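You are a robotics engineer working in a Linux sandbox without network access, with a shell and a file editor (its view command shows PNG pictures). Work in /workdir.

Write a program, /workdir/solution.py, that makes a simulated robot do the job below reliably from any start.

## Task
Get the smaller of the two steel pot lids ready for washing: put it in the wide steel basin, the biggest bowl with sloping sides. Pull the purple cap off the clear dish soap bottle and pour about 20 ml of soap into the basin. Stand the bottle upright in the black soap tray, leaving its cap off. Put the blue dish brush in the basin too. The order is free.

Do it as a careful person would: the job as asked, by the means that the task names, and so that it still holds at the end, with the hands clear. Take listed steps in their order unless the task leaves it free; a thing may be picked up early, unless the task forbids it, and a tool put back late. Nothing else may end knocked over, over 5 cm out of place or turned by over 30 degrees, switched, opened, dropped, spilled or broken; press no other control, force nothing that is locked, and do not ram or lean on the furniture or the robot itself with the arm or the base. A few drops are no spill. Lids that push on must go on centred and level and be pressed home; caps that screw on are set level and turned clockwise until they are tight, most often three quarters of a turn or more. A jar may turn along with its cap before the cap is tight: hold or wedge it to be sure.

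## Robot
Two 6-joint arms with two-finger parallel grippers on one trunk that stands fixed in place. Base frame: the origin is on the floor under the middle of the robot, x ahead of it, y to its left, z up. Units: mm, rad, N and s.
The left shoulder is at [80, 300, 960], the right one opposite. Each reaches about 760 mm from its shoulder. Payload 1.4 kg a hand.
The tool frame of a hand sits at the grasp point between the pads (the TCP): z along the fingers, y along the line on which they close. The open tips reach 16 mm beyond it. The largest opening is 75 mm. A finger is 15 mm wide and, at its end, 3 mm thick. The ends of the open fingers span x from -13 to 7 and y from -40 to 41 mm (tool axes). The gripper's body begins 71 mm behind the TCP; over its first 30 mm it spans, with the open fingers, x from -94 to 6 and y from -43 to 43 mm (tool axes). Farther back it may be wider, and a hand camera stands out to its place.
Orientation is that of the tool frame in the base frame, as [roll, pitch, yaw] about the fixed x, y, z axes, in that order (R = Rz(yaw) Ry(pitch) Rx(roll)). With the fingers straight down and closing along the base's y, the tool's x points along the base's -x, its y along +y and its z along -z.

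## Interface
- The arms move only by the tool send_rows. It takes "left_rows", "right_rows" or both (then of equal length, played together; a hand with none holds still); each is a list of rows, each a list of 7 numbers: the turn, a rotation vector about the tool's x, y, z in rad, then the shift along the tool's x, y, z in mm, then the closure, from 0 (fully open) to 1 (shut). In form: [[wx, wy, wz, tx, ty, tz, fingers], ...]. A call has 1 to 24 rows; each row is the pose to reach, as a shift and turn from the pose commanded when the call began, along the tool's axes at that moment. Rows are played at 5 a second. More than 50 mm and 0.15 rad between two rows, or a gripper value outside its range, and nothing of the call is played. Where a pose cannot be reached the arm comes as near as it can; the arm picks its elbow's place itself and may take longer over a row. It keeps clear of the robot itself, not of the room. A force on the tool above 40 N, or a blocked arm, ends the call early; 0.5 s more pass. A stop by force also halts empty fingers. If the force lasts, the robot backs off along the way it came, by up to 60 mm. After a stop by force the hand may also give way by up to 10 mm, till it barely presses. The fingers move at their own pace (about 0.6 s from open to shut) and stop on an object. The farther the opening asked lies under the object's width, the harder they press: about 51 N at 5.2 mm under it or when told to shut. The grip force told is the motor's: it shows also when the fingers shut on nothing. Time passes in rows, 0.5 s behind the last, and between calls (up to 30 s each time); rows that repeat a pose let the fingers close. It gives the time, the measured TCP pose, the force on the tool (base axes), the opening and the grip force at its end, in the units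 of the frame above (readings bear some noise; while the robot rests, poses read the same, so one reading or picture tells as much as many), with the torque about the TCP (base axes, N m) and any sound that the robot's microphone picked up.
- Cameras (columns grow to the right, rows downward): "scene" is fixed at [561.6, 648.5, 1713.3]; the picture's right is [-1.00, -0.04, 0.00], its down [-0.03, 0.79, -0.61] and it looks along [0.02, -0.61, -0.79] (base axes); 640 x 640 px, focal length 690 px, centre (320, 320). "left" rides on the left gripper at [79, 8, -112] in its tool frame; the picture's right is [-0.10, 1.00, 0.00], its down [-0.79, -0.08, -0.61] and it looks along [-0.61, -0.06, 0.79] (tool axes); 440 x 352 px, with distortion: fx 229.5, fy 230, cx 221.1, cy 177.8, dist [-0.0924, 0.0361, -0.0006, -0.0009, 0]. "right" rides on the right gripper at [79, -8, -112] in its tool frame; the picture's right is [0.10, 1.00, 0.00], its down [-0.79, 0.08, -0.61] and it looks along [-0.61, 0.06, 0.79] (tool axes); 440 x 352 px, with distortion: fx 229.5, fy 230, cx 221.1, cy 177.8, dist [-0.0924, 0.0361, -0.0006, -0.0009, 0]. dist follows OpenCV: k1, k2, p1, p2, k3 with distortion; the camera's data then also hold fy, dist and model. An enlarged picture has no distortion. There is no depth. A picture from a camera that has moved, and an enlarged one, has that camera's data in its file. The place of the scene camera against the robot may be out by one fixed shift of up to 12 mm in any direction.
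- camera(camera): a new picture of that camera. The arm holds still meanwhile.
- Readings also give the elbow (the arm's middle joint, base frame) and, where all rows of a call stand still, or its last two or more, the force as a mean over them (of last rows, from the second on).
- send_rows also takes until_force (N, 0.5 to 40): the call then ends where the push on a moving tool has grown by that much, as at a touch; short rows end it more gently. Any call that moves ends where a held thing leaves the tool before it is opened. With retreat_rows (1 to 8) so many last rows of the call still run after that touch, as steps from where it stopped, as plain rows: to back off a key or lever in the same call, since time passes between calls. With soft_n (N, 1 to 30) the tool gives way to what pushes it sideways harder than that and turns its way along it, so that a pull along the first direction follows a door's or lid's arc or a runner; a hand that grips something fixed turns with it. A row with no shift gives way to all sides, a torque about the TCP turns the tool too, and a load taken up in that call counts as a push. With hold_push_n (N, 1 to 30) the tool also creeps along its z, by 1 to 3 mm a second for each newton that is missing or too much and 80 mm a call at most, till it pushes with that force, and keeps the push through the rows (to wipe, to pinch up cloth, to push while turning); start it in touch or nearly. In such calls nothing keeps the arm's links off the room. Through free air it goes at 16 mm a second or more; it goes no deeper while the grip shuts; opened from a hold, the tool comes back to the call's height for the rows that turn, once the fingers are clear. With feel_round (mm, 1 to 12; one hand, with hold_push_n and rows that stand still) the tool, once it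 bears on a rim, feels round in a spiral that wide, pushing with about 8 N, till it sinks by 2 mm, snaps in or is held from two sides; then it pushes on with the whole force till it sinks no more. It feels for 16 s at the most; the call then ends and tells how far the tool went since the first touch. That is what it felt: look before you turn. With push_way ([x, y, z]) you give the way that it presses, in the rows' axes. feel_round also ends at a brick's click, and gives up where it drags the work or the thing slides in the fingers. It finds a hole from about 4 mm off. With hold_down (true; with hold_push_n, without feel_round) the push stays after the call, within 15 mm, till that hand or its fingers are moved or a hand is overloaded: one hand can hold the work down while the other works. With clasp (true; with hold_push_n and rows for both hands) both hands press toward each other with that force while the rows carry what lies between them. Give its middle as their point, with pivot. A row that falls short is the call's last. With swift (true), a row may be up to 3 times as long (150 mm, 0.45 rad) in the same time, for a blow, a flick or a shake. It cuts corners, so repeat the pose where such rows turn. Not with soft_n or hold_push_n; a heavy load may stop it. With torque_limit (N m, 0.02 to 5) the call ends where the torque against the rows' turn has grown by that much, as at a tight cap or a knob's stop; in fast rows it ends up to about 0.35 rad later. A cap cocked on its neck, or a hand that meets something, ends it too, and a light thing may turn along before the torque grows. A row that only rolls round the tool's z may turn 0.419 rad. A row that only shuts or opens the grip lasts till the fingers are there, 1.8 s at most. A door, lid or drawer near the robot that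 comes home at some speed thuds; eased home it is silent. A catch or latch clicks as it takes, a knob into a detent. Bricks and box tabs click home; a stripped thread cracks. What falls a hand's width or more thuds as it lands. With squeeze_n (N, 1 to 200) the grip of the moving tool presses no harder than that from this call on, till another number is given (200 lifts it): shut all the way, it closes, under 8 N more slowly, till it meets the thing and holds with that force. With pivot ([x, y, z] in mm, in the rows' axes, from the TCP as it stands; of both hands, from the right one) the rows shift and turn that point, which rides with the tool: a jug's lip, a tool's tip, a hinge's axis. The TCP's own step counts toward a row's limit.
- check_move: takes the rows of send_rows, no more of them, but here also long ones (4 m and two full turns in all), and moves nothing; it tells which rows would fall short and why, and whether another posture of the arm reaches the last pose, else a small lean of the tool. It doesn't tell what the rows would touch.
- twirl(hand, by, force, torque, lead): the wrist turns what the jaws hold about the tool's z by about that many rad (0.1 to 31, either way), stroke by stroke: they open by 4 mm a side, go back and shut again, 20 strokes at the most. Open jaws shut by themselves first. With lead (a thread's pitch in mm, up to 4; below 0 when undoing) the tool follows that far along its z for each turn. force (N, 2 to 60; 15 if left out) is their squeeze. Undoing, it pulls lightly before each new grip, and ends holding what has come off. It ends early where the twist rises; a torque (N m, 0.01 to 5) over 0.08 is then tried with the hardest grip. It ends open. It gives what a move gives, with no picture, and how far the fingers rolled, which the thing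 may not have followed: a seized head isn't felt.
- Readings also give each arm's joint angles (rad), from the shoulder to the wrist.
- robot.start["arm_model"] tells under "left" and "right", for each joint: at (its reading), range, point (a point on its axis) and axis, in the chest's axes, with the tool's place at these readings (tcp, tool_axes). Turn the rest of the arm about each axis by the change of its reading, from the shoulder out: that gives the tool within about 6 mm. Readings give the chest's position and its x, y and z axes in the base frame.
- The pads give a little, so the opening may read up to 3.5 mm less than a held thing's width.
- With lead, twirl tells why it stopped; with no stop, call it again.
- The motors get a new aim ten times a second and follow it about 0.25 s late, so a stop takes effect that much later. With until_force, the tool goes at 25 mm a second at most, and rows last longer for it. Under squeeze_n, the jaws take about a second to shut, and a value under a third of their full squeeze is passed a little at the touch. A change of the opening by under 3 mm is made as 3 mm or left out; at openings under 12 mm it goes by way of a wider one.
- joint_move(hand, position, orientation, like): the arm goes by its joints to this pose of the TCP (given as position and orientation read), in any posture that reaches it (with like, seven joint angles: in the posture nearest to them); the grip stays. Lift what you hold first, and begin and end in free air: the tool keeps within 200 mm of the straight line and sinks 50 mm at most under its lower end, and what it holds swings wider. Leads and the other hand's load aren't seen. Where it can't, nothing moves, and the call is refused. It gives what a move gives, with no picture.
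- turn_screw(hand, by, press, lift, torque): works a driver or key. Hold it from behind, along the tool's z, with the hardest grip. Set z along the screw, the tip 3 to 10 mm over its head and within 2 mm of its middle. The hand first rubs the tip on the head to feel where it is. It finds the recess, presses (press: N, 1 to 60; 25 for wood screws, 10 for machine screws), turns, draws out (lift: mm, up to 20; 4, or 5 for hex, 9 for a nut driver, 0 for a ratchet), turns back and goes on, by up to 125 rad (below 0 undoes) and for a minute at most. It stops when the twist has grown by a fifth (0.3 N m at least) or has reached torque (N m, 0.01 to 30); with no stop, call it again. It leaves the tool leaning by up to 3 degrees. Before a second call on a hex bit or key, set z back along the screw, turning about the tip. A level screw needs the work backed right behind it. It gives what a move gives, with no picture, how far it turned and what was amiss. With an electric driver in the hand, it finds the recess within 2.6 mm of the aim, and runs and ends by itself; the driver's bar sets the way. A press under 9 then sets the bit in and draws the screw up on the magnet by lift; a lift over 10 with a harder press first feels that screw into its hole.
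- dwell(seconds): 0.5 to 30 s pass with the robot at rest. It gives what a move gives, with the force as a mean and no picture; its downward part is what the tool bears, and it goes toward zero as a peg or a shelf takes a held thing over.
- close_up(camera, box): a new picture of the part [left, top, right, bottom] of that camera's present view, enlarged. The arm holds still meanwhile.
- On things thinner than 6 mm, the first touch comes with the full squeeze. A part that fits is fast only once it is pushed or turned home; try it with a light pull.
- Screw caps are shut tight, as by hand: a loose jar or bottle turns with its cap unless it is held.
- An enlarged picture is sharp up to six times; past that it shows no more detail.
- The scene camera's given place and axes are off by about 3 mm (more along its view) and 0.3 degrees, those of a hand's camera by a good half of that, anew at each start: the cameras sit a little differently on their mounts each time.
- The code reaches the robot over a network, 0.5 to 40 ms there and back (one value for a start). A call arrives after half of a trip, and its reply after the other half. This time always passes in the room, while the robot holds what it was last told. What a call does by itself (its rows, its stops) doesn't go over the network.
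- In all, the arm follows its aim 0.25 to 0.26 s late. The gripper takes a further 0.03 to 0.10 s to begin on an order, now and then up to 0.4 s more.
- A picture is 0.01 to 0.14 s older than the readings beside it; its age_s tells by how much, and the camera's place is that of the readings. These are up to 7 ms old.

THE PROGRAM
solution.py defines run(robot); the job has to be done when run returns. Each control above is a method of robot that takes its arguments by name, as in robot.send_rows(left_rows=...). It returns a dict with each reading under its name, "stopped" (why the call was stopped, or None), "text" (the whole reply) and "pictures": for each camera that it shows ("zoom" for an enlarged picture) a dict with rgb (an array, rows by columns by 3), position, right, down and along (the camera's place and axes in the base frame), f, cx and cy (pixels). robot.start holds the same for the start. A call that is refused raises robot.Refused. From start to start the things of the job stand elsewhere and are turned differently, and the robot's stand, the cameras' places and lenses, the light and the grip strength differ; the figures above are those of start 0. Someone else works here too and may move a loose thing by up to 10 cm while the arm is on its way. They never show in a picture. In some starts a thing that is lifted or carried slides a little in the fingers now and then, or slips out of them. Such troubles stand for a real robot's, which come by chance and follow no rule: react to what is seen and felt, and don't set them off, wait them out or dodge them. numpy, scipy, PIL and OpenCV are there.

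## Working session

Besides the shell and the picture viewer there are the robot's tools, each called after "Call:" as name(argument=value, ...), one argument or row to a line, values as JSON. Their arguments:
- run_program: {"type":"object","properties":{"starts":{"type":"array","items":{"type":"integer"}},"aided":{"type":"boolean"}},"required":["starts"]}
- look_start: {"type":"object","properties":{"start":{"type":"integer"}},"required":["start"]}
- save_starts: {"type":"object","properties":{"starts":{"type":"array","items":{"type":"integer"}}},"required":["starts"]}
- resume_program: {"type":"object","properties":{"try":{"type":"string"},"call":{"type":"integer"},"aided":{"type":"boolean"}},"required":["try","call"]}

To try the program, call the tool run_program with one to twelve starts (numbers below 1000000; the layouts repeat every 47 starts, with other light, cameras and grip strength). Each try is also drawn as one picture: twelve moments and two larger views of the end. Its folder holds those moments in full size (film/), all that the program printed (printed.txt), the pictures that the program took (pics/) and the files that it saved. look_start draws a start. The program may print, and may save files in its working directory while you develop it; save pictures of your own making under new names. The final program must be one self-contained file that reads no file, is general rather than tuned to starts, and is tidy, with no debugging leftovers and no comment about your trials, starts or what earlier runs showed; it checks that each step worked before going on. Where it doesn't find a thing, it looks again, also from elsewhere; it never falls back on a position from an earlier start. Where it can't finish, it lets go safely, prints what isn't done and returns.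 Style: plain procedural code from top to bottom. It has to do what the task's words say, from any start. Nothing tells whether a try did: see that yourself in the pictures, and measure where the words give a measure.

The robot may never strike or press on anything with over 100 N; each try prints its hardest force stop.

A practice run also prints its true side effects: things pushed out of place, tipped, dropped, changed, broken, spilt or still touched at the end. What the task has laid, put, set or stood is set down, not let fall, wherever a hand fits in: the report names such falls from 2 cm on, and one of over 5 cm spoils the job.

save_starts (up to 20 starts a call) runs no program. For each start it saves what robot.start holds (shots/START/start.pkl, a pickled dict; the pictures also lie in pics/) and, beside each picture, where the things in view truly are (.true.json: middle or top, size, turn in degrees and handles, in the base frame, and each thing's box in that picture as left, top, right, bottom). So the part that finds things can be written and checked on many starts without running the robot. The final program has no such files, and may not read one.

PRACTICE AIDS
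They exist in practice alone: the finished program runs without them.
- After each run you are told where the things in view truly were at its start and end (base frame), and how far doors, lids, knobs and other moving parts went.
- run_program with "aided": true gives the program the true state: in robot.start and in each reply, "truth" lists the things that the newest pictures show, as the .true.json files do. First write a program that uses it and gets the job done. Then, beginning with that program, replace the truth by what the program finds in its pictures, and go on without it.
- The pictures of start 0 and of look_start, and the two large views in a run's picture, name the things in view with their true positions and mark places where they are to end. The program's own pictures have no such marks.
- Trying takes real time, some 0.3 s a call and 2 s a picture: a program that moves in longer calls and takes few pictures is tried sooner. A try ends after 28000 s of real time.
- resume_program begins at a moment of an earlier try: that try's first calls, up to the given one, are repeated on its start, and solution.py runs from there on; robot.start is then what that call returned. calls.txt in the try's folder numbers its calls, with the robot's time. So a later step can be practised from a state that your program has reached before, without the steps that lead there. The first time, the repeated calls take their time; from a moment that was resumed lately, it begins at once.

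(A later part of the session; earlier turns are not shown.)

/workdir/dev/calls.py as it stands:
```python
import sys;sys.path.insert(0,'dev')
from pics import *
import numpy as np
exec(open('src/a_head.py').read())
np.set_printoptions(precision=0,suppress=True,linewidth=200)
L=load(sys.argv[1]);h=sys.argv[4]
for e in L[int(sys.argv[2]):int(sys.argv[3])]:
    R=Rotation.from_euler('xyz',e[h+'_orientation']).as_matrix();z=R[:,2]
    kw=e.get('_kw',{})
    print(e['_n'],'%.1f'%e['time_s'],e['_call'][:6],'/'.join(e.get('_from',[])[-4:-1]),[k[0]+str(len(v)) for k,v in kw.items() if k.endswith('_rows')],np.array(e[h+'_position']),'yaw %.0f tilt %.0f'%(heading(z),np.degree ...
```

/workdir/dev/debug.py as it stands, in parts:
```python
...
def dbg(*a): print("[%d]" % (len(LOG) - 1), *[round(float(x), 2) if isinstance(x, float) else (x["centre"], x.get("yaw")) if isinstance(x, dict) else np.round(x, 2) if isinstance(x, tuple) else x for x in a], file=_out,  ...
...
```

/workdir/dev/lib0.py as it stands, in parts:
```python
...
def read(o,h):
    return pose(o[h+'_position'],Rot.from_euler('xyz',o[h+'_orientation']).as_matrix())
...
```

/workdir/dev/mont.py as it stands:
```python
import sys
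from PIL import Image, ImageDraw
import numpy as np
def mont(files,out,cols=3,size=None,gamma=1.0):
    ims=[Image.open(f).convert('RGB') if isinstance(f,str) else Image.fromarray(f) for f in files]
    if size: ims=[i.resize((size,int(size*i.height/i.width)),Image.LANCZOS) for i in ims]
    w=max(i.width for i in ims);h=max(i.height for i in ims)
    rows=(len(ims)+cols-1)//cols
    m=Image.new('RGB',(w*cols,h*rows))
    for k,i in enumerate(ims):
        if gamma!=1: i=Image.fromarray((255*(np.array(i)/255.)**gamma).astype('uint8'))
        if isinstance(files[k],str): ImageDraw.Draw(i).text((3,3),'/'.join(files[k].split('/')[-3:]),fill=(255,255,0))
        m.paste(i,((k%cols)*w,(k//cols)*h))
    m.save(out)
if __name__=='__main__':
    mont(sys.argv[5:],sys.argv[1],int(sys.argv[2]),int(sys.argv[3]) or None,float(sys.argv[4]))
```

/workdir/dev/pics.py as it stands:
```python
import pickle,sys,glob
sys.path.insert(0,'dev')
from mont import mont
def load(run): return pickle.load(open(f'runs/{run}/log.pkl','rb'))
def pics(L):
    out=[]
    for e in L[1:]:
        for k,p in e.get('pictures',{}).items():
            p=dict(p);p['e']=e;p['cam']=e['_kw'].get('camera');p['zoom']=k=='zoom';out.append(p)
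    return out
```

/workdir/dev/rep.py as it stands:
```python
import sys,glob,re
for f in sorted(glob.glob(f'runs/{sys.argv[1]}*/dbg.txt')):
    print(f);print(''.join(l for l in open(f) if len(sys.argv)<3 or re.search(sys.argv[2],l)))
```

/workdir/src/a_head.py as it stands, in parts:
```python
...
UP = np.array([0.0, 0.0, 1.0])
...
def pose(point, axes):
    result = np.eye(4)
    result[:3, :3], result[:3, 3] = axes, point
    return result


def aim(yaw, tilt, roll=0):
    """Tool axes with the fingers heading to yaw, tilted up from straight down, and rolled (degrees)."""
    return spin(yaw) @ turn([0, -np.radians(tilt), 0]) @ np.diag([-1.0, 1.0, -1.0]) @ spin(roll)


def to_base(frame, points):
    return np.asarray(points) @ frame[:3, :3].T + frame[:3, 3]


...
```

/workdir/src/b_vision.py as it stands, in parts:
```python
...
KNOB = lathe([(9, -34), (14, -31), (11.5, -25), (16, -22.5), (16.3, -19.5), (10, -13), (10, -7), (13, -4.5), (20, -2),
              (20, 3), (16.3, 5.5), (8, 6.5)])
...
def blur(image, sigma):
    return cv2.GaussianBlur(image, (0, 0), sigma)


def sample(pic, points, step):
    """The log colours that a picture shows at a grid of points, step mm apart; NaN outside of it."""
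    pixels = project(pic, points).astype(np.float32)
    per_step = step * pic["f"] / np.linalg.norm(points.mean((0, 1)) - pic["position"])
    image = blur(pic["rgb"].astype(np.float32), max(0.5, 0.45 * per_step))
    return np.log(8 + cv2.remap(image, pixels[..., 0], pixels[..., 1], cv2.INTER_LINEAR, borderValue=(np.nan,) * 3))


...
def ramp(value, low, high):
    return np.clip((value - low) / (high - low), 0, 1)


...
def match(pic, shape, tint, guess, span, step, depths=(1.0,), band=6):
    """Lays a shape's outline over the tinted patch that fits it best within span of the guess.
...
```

Call:
run_program(
  starts=[13,37,25],
  aided=true,
)

```text
start 13: the program ran to its end; ended at 11 s after 9 calls; force stops 0; side effects: none; picture: runs/028_start13/film.png
truly, at the start (base frame, mm): small steel lid middle [810.0, 334.0, 887.0], turned -105.0 degrees; steel basin middle [740.0, 60.0, 905.0], turned -180.0 degrees; dish soap bottle middle [700.0, -120.0, 942.0], turned 180.0 degrees; black soap tray top [720.0, -320.0, 863.0], turned 180.0 degrees; dish brush middle [720.0, -180.0, 880.0], turned -180.0 degrees; soap tray middle [725.0, -319.0, 877.0], turned 180.0 degrees; scouring pad middle [746.0, -329.0, 870.0]; bottle cap middle [700.0, -120.0, 1015.0], turned 180.0 degrees
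truly, at the end (base frame, mm): small steel lid middle [810.0, 334.0, 887.0], turned -105.0 degrees; steel basin middle [740.0, 60.0, 905.0], turned -180.0 degrees; dish soap bottle middle [700.0, -120.0, 942.0], turned 180.0 degrees; black soap tray top [720.0, -320.0, 863.0], turned 180.0 degrees; dish brush middle [720.0, -180.0, 880.0], turned -180.0 degrees; lentil bowl middle [950.0, 525.0, 880.0], turned 180.0 degrees; kitchen scale middle [750.0, 680.0, 869.0], turned -90.0 degrees; soap tray middle [725.0, -319.0, 877.0], turned 180.0 degrees; bottle cap middle [700.0, -120.0, 1015.0], turned 180.0 degrees; scouring pad middle [746.0, -329.0, 870.0]
FAILED ['lid_to_basin', 'take_lid', 'drag_lid', 'home_in', 'sight'] Trouble('the lid is not where it was')

start 37: the program ran to its end; ended at 15 s after 14 calls; force stops 0; side effects: none; picture: runs/028_start37/film.png
truly, at the start (base frame, mm): small steel lid middle [785.0, 397.0, 887.0], turned -107.0 degrees; steel basin middle [740.0, 110.0, 905.0], turned -180.0 degrees; dish soap bottle middle [700.0, -70.0, 942.0], turned 180.0 degrees; black soap tray top [720.0, -270.0, 863.0], turned 180.0 degrees; dish brush middle [720.0, -130.0, 880.0], turned -180.0 degrees; soap tray middle [725.0, -269.0, 877.0], turned 180.0 degrees; scouring pad middle [746.0, -279.0, 870.0]; bottle cap middle [700.0, -70.0, 1015.0], turned 180.0 degrees
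truly, at the end (base frame, mm): small steel lid middle [785.0, 397.0, 887.0], turned -107.0 degrees; steel basin middle [740.0, 110.0, 905.0], turned -180.0 degrees; dish soap bottle middle [700.0, -70.0, 942.0], turned 180.0 degrees; black soap tray top [720.0, -270.0, 863.0], turned 180.0 degrees; dish brush middle [720.0, -130.0, 880.0], turned -180.0 degrees; lentil bowl middle [950.0, 575.0, 880.0], turned 180.0 degrees; kitchen scale middle [750.0, 730.0, 869.0], turned -90.0 degrees; soap tray middle [725.0, -269.0, 877.0], turned 180.0 degrees; scouring pad middle [746.0, -279.0, 870.0]; kettle switch middle [993.0, 693.0, 898.0], turned to 0.0 degrees (shut 0.0, open 14.0); bottle cap middle [700.0, -70.0, 1015.0], turned 180.0 degrees; right low cupboard door middle [662.0, 381.0, 453.0], turned to 0.0 degrees (shut 0.0, open 108.0)
truly, parts that move: kitchen scale tare button slides from 0 (shut) to 2 (open) mm: -0 at the start, -0 to -0 on the way, -0 at the end; kettle switch turns from 0 (shut) to 14 (open) degrees: 0 at the start, 0 to 0 on the way, 0 at the end; right low cupboard door turns from 0 (shut) to 108 (open) degrees: 0 at the start, 0 to 0 on the way, 0 at the end
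FAILED ['lid_to_basin', 'take_lid', 'drag_lid', 'home_in', 'sight'] Trouble('the lid is not where it was')

start 25: the program ran to its end; ended at 115 s after 98 calls; force stops 0; side effects: none; picture: runs/028_start25/film.png
truly, at the start (base frame, mm): small steel lid middle [785.0, 341.0, 887.0], turned 4.0 degrees; steel basin middle [690.0, 110.0, 905.0], turned -180.0 degrees; dish soap bottle middle [628.0, -64.0, 942.0], turned -167.0 degrees; black soap tray top [670.0, -270.0, 863.0], turned 180.0 degrees; dish brush middle [670.0, -130.0, 880.0], turned -180.0 degrees; soap tray middle [675.0, -269.0, 877.0], turned 180.0 degrees; scouring pad middle [696.0, -279.0, 870.0]; bottle cap middle [628.0, -64.0, 1015.0], turned -167.0 degrees; kitchen scale tare button middle [614.0, 675.0, 879.0], slid to -0.0 (shut 0.0, open 2.0)
truly, at the end (base frame, mm): small steel lid middle [785.0, 341.0, 887.0], turned 4.0 degrees; steel basin middle [691.0, 108.0, 905.0], turned 180.0 degrees; dish soap bottle middle [628.0, -64.0, 942.0], turned -167.0 degrees; black soap tray top [670.0, -270.0, 863.0], turned 180.0 degrees; dish brush middle [670.0, -130.0, 880.0], turned -180.0 degrees; lentil bowl middle [900.0, 575.0, 880.0], turned 180.0 degrees; soap tray middle [675.0, -269.0, 877.0], turned 180.0 degrees; kitchen scale tare button middle [614.0, 675.0, 879.0], slid to -0.0 (shut 0.0, open 2.0); scouring pad middle [696.0, -279.0, 870.0]; bottle cap middle [628.0, -64.0, 1015.0], turned -167.0 degrees; teaspoon middle [895.0, -25.0, 867.0], turned 174.0 degrees; kitchen scale middle [700.0, 730.0, 869.0], turned -90.0 degrees; kettle switch middle [943.0, 693.0, 898.0], turned to 0.0 degrees (shut 0.0, open 14.0); teaspoon middle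 [900.0, -70.0, 867.0], turned -170.0 degrees
truly, parts that move: kitchen scale tare button slides from 0 (shut) to 2 (open) mm: -0 at the start, -0 to -0 on the way, -0 at the end; kettle switch turns from 0 (shut) to 14 (open) degrees: 0 at the start, 0 to 0 on the way, 0 at the end; right low cupboard door turns from 0 (shut) to 108 (open) degrees: 0 at the start, 0 to 0 on the way, 0 at the end
FAILED ['lid_to_basin', 'take_lid', 'drag_lid', 'home_in', 'sight'] Trouble('the lid is not where it was')
```

```bash
cd /workdir; python3 dev/rep.py 028 'tilt|touch|drag|grasp|left|down|short|lower' | cut -c1-200
```

```text
runs/028_start13/dbg.txt
[4] tilt 77.0 ([810.0, 334.0, 887.0], -105.0)

runs/028_start25/dbg.txt
[4] tilt 68.0 ([785.0, 341.0, 887.0], 4.0)
[17] drag tilt 45.0
[22] lower 47.42 [ 0.3  1.5 -0.3]
[23] touch 54.08 [ 4.2 -0.2 17.4] ([785.0, 341.0, 887.0], 4.0)
[25] drag 52.14 [-99.   -5.9   2.8] ([785.0, 341.0, 887.0], 4.0)
[29] tilt 68.0 ([785.0, 341.0, 887.0], 4.0)
[44] short left 9.44
[50] drag tilt 45.0
[55] lower 48.07 [ 0.9  0.7 -1. ]
[56] touch 54.45 [ 4.7 -0.1 18.1] ([785.0, 341.0, 887.0], 4.0)
[58] drag 51.97 [-99.1  -5.6   3.5] ([785.0, 341.0, 887.0], 4.0)
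[62] tilt 68.0 ([785.0, 341.0, 887.0], 4.0)
[71] short left 4.12
[72] drag tilt 45.0
[77] lower 49.45 [-0.5 -0.5 -0.5]
[78] touch 54.56 [ 5.3 -0.2 19.5] ([785.0, 341.0, 887.0], 4.0)
[80] drag 52.0 [-99.   -6.1   2.6] ([785.0, 341.0, 887.0], 4.0)
[84] tilt 68.0 ([785.0, 341.0, 887.0], 4.0)

runs/028_start37/dbg.txt
[4] tilt 65.0 ([785.0, 397.0, 887.0], -107.0)
[13] short left 12.09
```

```bash
cd /workdir; python3 dev/rep.py 028 'sight' | cut -c1-100 | head -24; python3 dev/calls.py 028_start25 14 26 left | cut -c1-140; python3 - <<'E'
import sys;sys.path.insert(0,'dev')
from pics import *
ims=[]
for r in ('028_start13','028_start37','028_start25'):
    P=[p for p in pics(load(r)) if p['zoom']]
    ims+=[P[0]['rgb'],P[-1]['rgb']] if r!='028_start25' else [P[-1]['rgb']]
ims.append(load('028_start25')[23]['pictures']['left']['rgb'])
mont(ims,'view/a.png',3,400,0.7)
E
```

```text
runs/028_start13/dbg.txt
[7] sight lid [802.  329.3 858.3] [ -7.6  -1.3 -49.7] 0 0.5
[9] sight lid [793.9 329.8 900. ] [-8.1  0.5 41.7] 0 0.39

runs/028_start25/dbg.txt
[7] sight lid [770.8 339.2 904.2] [-16.3  -1.   -3.8] 0 0.57
[10] sight lid [770.7 336.8 904.2] [-0.1 -2.5  0.1] 0 0.59
[13] sight lid [776.9 336.8 902.4] [ 6.2  0.1 -1.8] 0 0.55
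[17] sight lid [780.5 338.6 904.8] [3.6 1.8 2.4] 0 0.53
[32] sight lid [768.9 338.  904.5] [-18.1  -2.3  -3.5] 0 0.61
[35] sight lid [770.9 336.9 904.4] [ 2.  -1.1 -0.1] 0 0.59
[38] sight lid [775.6 337.1 902.9] [ 4.7  0.2 -1.5] 0 0.56
[40] sight lid [782.6 337.3 900.7] [ 7.   0.2 -2.2] 0 0.54
[45] sight lid [777.5 339.  899.8] [-5.1  1.7 -1. ] 0 0.53
[48] sight lid [780.2 339.2 904. ] [2.7 0.2 4.2] 0 0.49
[50] sight lid [778.5 340.9 902.9] [-1.7  1.7 -1.1] 0 0.55
[65] sight lid [771.6 337.6 903.4] [-15.5  -2.8  -4.6] 0 0.58
[67] sight lid [779.  336.9 902.4] [ 7.4 -0.6 -1. ] 0 0.52
[72] sight lid [780.9 337.6 903.1] [1.9 0.7 0.7] 0 0.53
[87] sight lid [771.  337.4 903.1] [-16.1  -2.9  -4.9] 0 0.58
[90] sight lid [770.7 338.4 904.7] [-0.2  1.   1.6] 0 0.57
[93] sight lid [777.8 339.8 902. ] [ 7.   1.4 -2.7] 0 0.53
[95] sight lid [784.9 340.7 888.1] [  7.2   0.9 -13.9] 0 0.48
[98] sight lid [781.  340.8 903.2] [-4.   0.1 15.1] 0 0.41
14 14.6 send_r home_in/reach/move ['l3'] [710. 333. 910.] yaw 3 tilt 45 w 0.0 g 36.7 F [-7. -0.  1.] 
15 15.3 send_r home_in/reach/move ['l1'] [706. 333. 897.] yaw 3 tilt 44 w 0.0 g 36.0 F [-12.  -1.  -1.] 
16 16.2 send_r home_in/reach/move ['l1'] [710. 334. 906.] yaw 3 tilt 45 w 0.0 g 36.1 F [14.  1.  1.] 
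17 16.2 close_ drag_lid/home_in/sight [] [710. 334. 906.] yaw 3 tilt 45 w 0.0 g 36.1 F [14.  1.  1.] 
18 21.8 send_r drag_lid/reach/move ['l24'] [708. 329. 886.] yaw 3 tilt 50 w 0.0 g 36.3 F [ 0.  1. -2.] 
19 23.2 send_r drag_lid/reach/move ['l4'] [708. 330. 898.] yaw 3 tilt 52 w 0.0 g 36.7 F [-1.  1. -1.] 
20 24.3 send_r lower/shift/move ['l3'] [710. 329. 898.] yaw 3 tilt 53 w 0.0 g 36.3 F [5. 0. 0.] 
21 25.4 send_r lower/shift/move ['l3'] [711. 328. 896.] yaw 3 tilt 53 w 0.0 g 36.1 F [5. 0. 2.] 
22 26.6 send_r lower/shift/move ['l3'] [713. 328. 897.] yaw 3 tilt 54 w 0.0 g 36.5 F [-1.  0.  3.] 
23 26.6 camera lid_to_basin/take_lid/drag_lid [] [713. 328. 897.] yaw 3 tilt 54 w 0.0 g 36.5 F [-1.  0.  3.] 
24 31.7 send_r drag_lid/shift/move ['l23'] [610. 323. 882.] yaw 3 tilt 52 w 0.0 g 36.0 F [ 7. -0. -2.] 
25 31.7 camera lid_to_basin/take_lid/drag_lid [] [610. 323. 882.] yaw 3 tilt 52 w 0.0 g 36.0 F [ 7. -0. -2.] 
```

View /workdir/view/a.png

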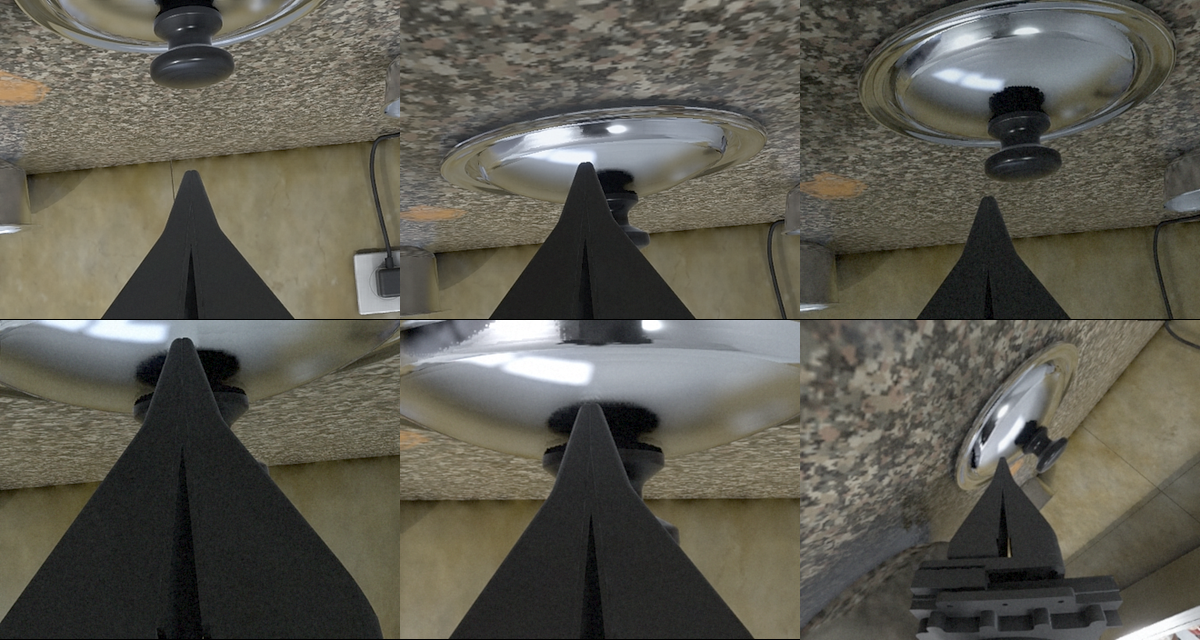

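```bash
cd /workdir; cat > dev/t24.py <<'E'
import sys,re;sys.path.insert(0,'dev')
from pics import *
import os
exec(open('src/a_head.py').read());exec(open('src/b_vision.py').read())
np.set_printoptions(precision=2,suppress=True,linewidth=200)
S=[]
for d in sorted(glob.glob('runs/02[0-8]_*')+glob.glob('runs/019_*')):
    if not os.path.exists(d+'/dbg.txt'): continue
    L=load(os.path.basename(d));k=0
    for l in open(d+'/dbg.txt'):
        m=re.match(r'\[(\d+)\] sight lid \[([^\]]*)\].* ([\d.]+)$',l)
        if m and float(m[3])>0.5 and L[int(m[1])]['left_gripper_width']>70:
            k+=1
            if k<=5: S.append((d,L[int(m[1])]['pictures']['zoom'],np.array(m[2].split(),float)))
print(len(S))
def mk(a,lo,hi): return lambda c: 1-ramp(c.mean(-1)+a*np.clip(c[...,0]-c[...,2],-0.05,1),lo,hi)
for name,t in [('dark',dark),('black',black),('a2',mk(2,3.6,4.5)),('a3',mk(3,3.9,4.6)),('a4',mk(4,3.9,4.8)),('a3b',mk(3,3.6,4.4)),('a6',mk(6,3.9,5.2))]:
    R=[]
    for d,p,at in S:
        pl,f=match(p,KNOB,t,at,5,25/45,np.linspace(.9,1.1,9),band=5)
        pl2,f2=match(p,KNOB,t,at,5,25/20,[1.0],band=4)
        R.append((f,f2,np.linalg.norm(pl-p['position'])/np.linalg.norm(at-p['position'])))
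    R=np.array(R);print(name,np.percentile(R[:,0],[0,10,50,90]),np.percentile(R[:,1],[0,10,50,90]),np.percentile(R[:,2],[5,50,95]))
E
python3 dev/t24.py
```

```text
42
dark [0.51 0.55 0.63 0.7 ] [0.62 0.71 0.79 0.84] [1. 1. 1.]
black [0.5  0.52 0.61 0.81] [0.65 0.67 0.78 0.91] [0.98 1.02 1.1 ]
a2 [0.54 0.56 0.64 0.82] [0.69 0.73 0.82 0.92] [0.98 1.   1.01]
a3 [0.49 0.54 0.62 0.82] [0.67 0.71 0.8  0.92] [0.97 1.   1.1 ]
a4 [0.48 0.52 0.63 0.81] [0.61 0.67 0.78 0.9 ] [0.98 1.01 1.1 ]
a3b [0.51 0.54 0.63 0.8 ] [0.67 0.68 0.79 0.92] [0.99 1.02 1.03]
a6 [0.43 0.48 0.65 0.79] [0.51 0.58 0.75 0.87] [0.98 1.02 1.1 ]
```

```bash
cd /workdir; python3 - <<'E'
import sys;sys.path.insert(0,'dev')
from pics import *
ims=[]
for r in ('016_start0','016_start11'):
    P=[p for p in pics(load(r)) if p['cam']=='right' and 'pour' in p['e']['_from']]
    Z=[p for p in P if p['zoom']]; F=[p for p in P if not p['zoom']]
    ims+=[Z[0]['rgb'][::-1,::-1],Z[4]['rgb'][::-1,::-1],F[1]['rgb'][::-1,::-1]]
mont([__import__('numpy').ascontiguousarray(i) for i in ims],'view/a.png',3,440,0.7)
import json
E
python3 dev/rep.py 016 'pour|turn|width' | cut -c1-150
```

```text
runs/016_start0/dbg.txt
[9] turn [ 0.8  7.  24.1] ([650.0, -120.0, 942.0], 180.0)
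[17] bottle width 41.7
[35] cap width 25.5
[78] pour 99 98.96 [0.  1.6 3.7 3.8] 97
[85] poured 2.8
[96] pour 102 102.12 [ 2.9  7.9 12.4 12.4] 100
[105] poured 11.13
[116] pour 105 104.95 [11.1 14.6 18.5 18.5] 103
[123] poured 19.42
[137] pour 108 107.21 [18.9 19.  19.  19. ] 104
[143] poured 18.97

runs/016_start11/dbg.txt
[9] turn [  0.9 -94.   21. ] ([705.0, -111.0, 942.0], 89.0)
[16] bottle width 62.2
[30] cap width 25.2
[75] pour 99 98.54 [0.  2.5 4.8 4.8] 99
[82] poured 3.9
[93] pour 102 101.84 [ 4.2  9.  11.1 11.2] 103
[99] poured 14.53
[110] pour 105 104.81 [17.8 19.6 21.6 21.7] 106
[117] poured 20.28
[128] pour 108 107.49 [20.1 20.1 20.1 20.1] 108
[134] poured 20.21

runs/016_start22/dbg.txt
[9] turn [ 0.6 -8.  24.1] ([657.0, -55.0, 942.0], -9.0)
[18] bottle width 41.4
[30] cap width 25.9
[69] pour 99 99.01 [2.6 6.9 9.1 9.4] 98
[75] poured 5.55
[87] pour 102 101.63 [ 7.1 12.  16.1 16.4] 100
[94] poured 18.34
[105] pour 105 104.62 [18.4 23.3 28.1 28.1] 103
[114] poured 21.26
[125] pour 108 107.71 [21.9 21.9 21.8 21.8] 106
[131] poured 21.24

runs/016_start24/dbg.txt
[9] turn [  0.7 -19.   24.1] ([639.0, -59.0, 942.0], -19.0)
[16] bottle width 41.6

runs/016_start33/dbg.txt
[9] turn [ 0.8  8.  21. ] ([708.0, -114.0, 942.0], -167.0)
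[16] bottle width 41.2
[34] cap width 25.5

runs/016_start35/dbg.txt
[9] turn [ 0.9  4.  21. ] ([655.0, -43.0, 942.0], 10.0)
[16] bottle width 42.1
[31] cap width 25.4
[72] pour 99 99.27 [0. 0. 0. 0.] 96
[81] poured 0.19
[95] pour 102 101.49 [0.5 2.4 5.1 5.1] 98
[104] poured 9.13
[116] pour 105 104.68 [ 8.   9.  12.8 12.8] 102
[122] poured 13.74
[133] pour 108 107.97 [12.8 15.2 18.8 18.9] 105
[139] poured 16.99
```

View /workdir/view/a.png

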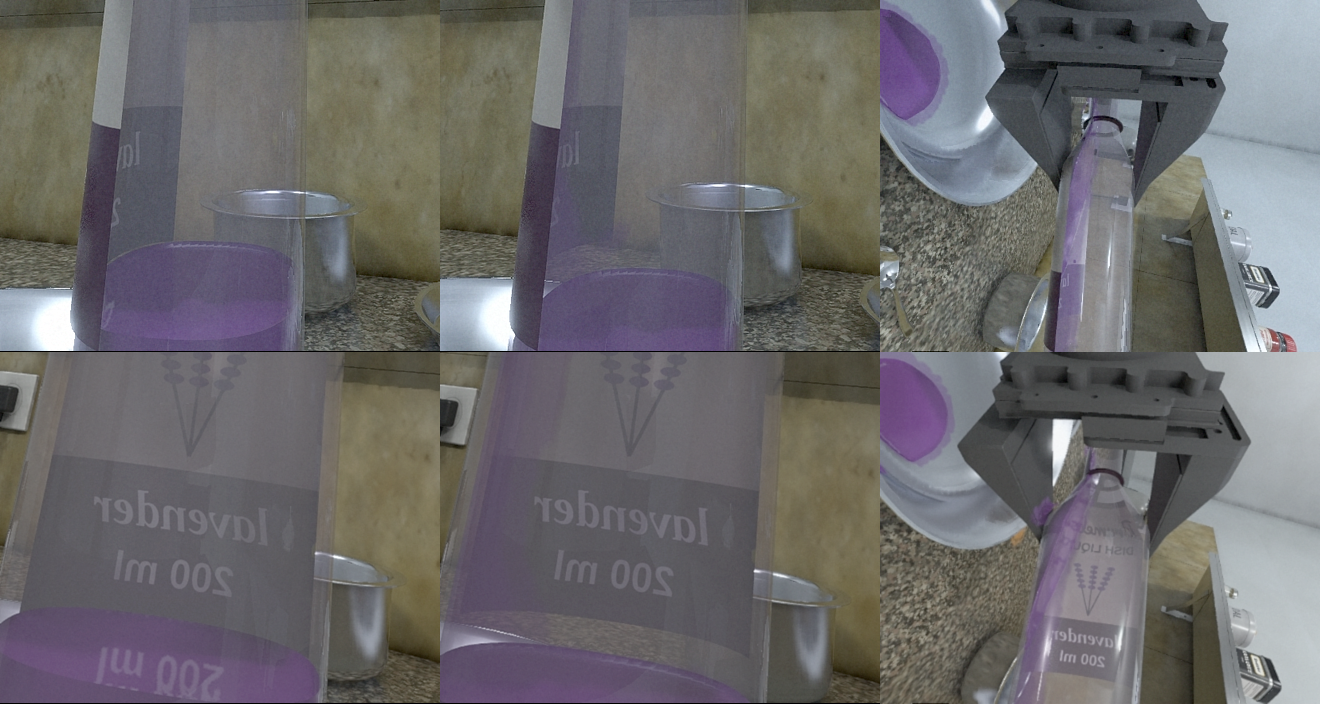

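```bash
cd /workdir; python3 - <<'E'
import json,numpy as np
out=[]
for s in range(47):
    t=json.load(open(f'/workdir/shots/{s}/pics/000_scene.true.json'))
    t=t if isinstance(t,list) else t['things']
    l=[x for x in t if x['name']=='dish soap bottle']
    out.append((s,int(l[0]['yaw']),int(l[0]['centre'][0]),int(l[0]['centre'][1])))
print(sorted(out,key=lambda o:o[1]))
E
python3 dev/t13.py
```

```text
[(5, -180, 650, -70), (23, -180, 650, -120), (36, -180, 650, -70), (18, -178, 688, -62), (43, -178, 720, -70), (4, -174, 654, -61), (8, -171, 592, -63), (25, -167, 628, -64), (33, -167, 708, -114), (10, -160, 607, -110), (24, -19, 639, -59), (30, -18, 623, -60), (45, -12, 649, -64), (22, -9, 657, -55), (6, -8, 643, -64), (21, -6, 600, -5), (29, 0, 590, -108), (40, 0, 666, -118), (16, 7, 633, -58), (35, 10, 655, -43), (20, 12, 641, -64), (28, 15, 657, -60), (44, 16, 674, -14), (15, 19, 648, -110), (11, 89, 705, -111), (17, 167, 597, -112), (31, 171, 696, -60), (12, 175, 657, -16), (1, 179, 599, -101), (41, 179, 609, -2), (0, 180, 650, -120), (2, 180, 650, -70), (3, 180, 700, -70), (7, 180, 650, -20), (9, 180, 650, -70), (13, 180, 700, -120), (14, 180, 600, -70), (19, 180, 600, -20), (26, 180, 600, -70), (27, 180, 700, -70), (32, 180, 650, -20), (34, 180, 650, -70), (37, 180, 700, -70), (38, 180, 700, -70), (39, 180, 600, -70), (42, 180, 650, -120), (46, 180, 600, -70)]
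016_start0 [-78.5 -79.8 -79.8 -84.5 -83.8 -89.2 -88.2 -94.2 -90.5] [ 0.   2.6  2.6 12.6 11.  22.6 20.5 33.1 25.2] [16. 16. 16. 15. 16. 11. 11. 13. 14.]
016_start11 [-82.2 -84.2 -84.2 -90.8 -89.  -93.5 -92.2 -96.  -96.2] [ 0.   4.2  4.2 17.9 14.2 23.6 21.  28.9 29.4] [20. 23. 23. 19. 21. 19. 21. 15. 14.]
016_start22 [-75.  -80.8 -78.5 -82.8 -82.8 -86.  -86.2 -93.2 -91.5] [ 0.  12.1  7.4 16.3 16.3 23.1 23.6 38.3 34.6] [19. 19. 17. 17. 17. 15. 16. 12. 14.]
016_start35 [-81.2 -81.2 -81.2 -84.  -84.  -91.8 -90.8 -97.2 -95.2] [ 0.   0.   0.   5.8  5.8 22.1 19.9 33.6 29.4] [22. 23. 21. 23. 23. 20. 15. 16. 19.]
  prof=np.nanmedian(s[:,130:190],1);prof=np.where(np.isfinite(prof),prof,np.nan)
```

```bash
cd /workdir; cat > dev/t25.py <<'E'
import sys;sys.path.insert(0,'dev')
from pics import *
exec(open('src/a_head.py').read());exec(open('src/b_vision.py').read())
np.set_printoptions(precision=1,suppress=True,linewidth=200)
G=pose([-7,0,-58],aim(0,72))
def wall(pic,B,outline,heights,tint):
    return tint(sample(pic,to_base(B,outline+heights[:,None,None]*UP),0.25))
def arc(rx,ry,upto,power=2.7):
    a=np.radians(np.linspace(-upto,upto,60))
    x,y=(np.sign(w)*np.abs(w)**(2/power) for w in (np.cos(a),np.sin(a)))
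    return np.c_[rx*x,ry*y,0*a]
ims=[]
for r in ['016_start0','016_start11','016_start22','016_start35']:
    L=load(r)
    P=[p for p in pics(L) if p['cam']=='right' and 'pour' in p['e']['_from']]
    for upto in (30,60):
        out=[];col=[]
        for p in P:
            e=p['e'];B=pose(e['right_position'],Rotation.from_euler('xyz',e['right_orientation']).as_matrix())@np.linalg.inv(G)
            if p['zoom']:
                z=np.arange(-110,-165,-.25)
                im=wall(p,B,arc(*((20,30) if '11' in r else (30,20)),upto),z,purple)
                im=cv2.blur(im,(1,8))
                d=np.nan_to_num(im[8:]-im[:-8]).mean(1)
                out.append((z[4+d.argmax()],d.max()))
            else:
                z=np.arange(10,-35,-.25)
                im=wall(p,B,arc(-13,13,upto,2),z,lambda c:c.mean(-1))
                if upto==60: ims.append(np.nan_to_num(np.exp(im)).clip(0,255).astype('uint8'))
                pr=np.nan_to_num(im,nan=5).mean(1)[:,None];d=(blur(pr,12)-blur(pr,3))[:,0]
                col.append((z[d.argmax()],d.max()*100))
        out=np.array(out);print(r,upto,out[0,0],(out[0,0]-out[:,0])*2.1,np.round(out[:,1]*100),np.array(col).T.ravel())
mont(ims,'view/a.png',16,None,0.7)
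E
python3 dev/t25.py
```

```text
016_start0 30 -137.0 [ 0.   1.1  1.6 10.5  9.5 21.  23.6 32.6 26.2] [32. 28. 28. 26. 28. 23. 23. 44. 26.] [-15.5 -15.5 -15.5 -15.5  80.5  73.8  69.6  64.9]
016_start0 60 -137.5 [ 0.  -2.1 -1.6  7.9  6.8 18.9 23.6 28.4 27.8] [19. 20. 21. 20. 20. 15. 17.  9. 15.] [-15.5 -15.5 -15.5 -15.5  60.2  56.3  56.2  50.2]
016_start11 30 -140.0 [  0.    4.7   4.7  18.4  14.2  23.1  21.  -26.2 -25.2] [51. 59. 59. 41. 60. 45. 59.  4.  4.] [-15.8 -16.2 -15.8 -15.8  50.1  49.4  48.   46.5]
016_start11 60 -139.75 [  0.    5.8   5.2  17.9  14.7  17.3  17.3 -25.7   8.9] [36. 38. 38. 27. 39.  6. 17.  2.  2.] [-16.  -16.2 -16.  -16.   46.9  40.8  40.1  39.1]
016_start22 30 -133.0 [ 0.  11.6  7.4 15.8 15.8 23.1 23.1 37.3 34.6] [53. 52. 48. 48. 50. 41. 44. 25. 43.] [-13.2 -12.8 -12.8 -13.2  69.6  71.   76.6  78.1]
016_start22 60 -134.25 [  0.    8.9   5.2  13.1  13.7  21.   21.  -45.1  32.6] [35. 27. 27. 26. 26. 21. 23. 21. 23.] [-13.2 -12.8 -12.8 -13.   68.9  66.8  69.3  71.1]
016_start35 30 -138.5 [ 0.   0.5  0.5  6.3  6.3 22.1 20.5 33.1 29.9] [40. 39. 39. 36. 36. 29. 27. 20. 31.] [-16.8 -16.5 -16.8 -16.8  36.3  30.2  29.2  32.6]
016_start35 60 -113.5 [ 0.   0.   0.  -0.5 -0.5 -0.5 -0.5  0.   0. ] [26. 26. 27. 28. 29. 25. 25. 24. 25.] [-15.8 -15.5 -15.8 -15.8  19.9  17.7  21.3  20.2]
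```

View /workdir/view/a.png

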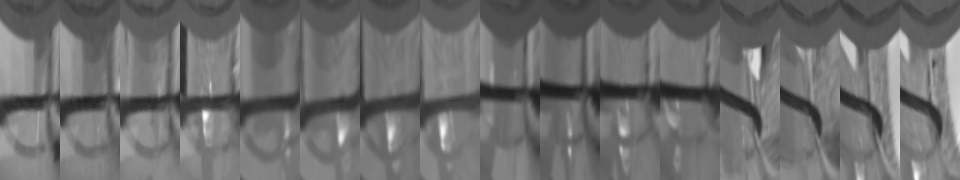

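```bash
cd /workdir; cat > dev/t26.py <<'E'
import sys;sys.path.insert(0,'dev')
from pics import *
exec(open('src/a_head.py').read());exec(open('src/b_vision.py').read())
G=pose([-7,0,-58],aim(0,72))
ims=[]
for r in ['016_start0','016_start11','016_start22','016_start35']:
    L=load(r)
    P=[p for p in pics(L) if p['cam']=='right' and 'pour' in p['e']['_from'] and p['zoom']][::2]
    for p in P:
        e=p['e'];B=pose(e['right_position'],Rotation.from_euler('xyz',e['right_orientation']).as_matrix())@np.linalg.inv(G)
        y,z=np.meshgrid(np.arange(-20,20,.25),np.arange(-120,-160,-.25))
        c=sample(p,to_base(B,np.dstack([np.full(y.shape,20 if '11' in r else 30),y,z])),.25)
        im=(255*(np.nan_to_num(np.exp(c)-8).clip(0,255)/255)**.7).astype('uint8')
        s=np.nan_to_num(np.median(((c[...,0]+c[...,2])/2-c[...,1])[:,50:110],1))
        pl=np.full((160,100,3),255,'uint8')
        cv2.polylines(pl,[np.c_[10+s*160,np.arange(160)].astype('int32')],False,(0,0,0))
        for t in (0,.1,.2,.3,.4,.5): pl[::4,int(10+t*160)]=(255,0,0)
        ims.append(np.hstack([im,pl]))
mont(ims,'view/a.png',5,None,1)
E
python3 dev/t26.py
```

```text
(no output)
```

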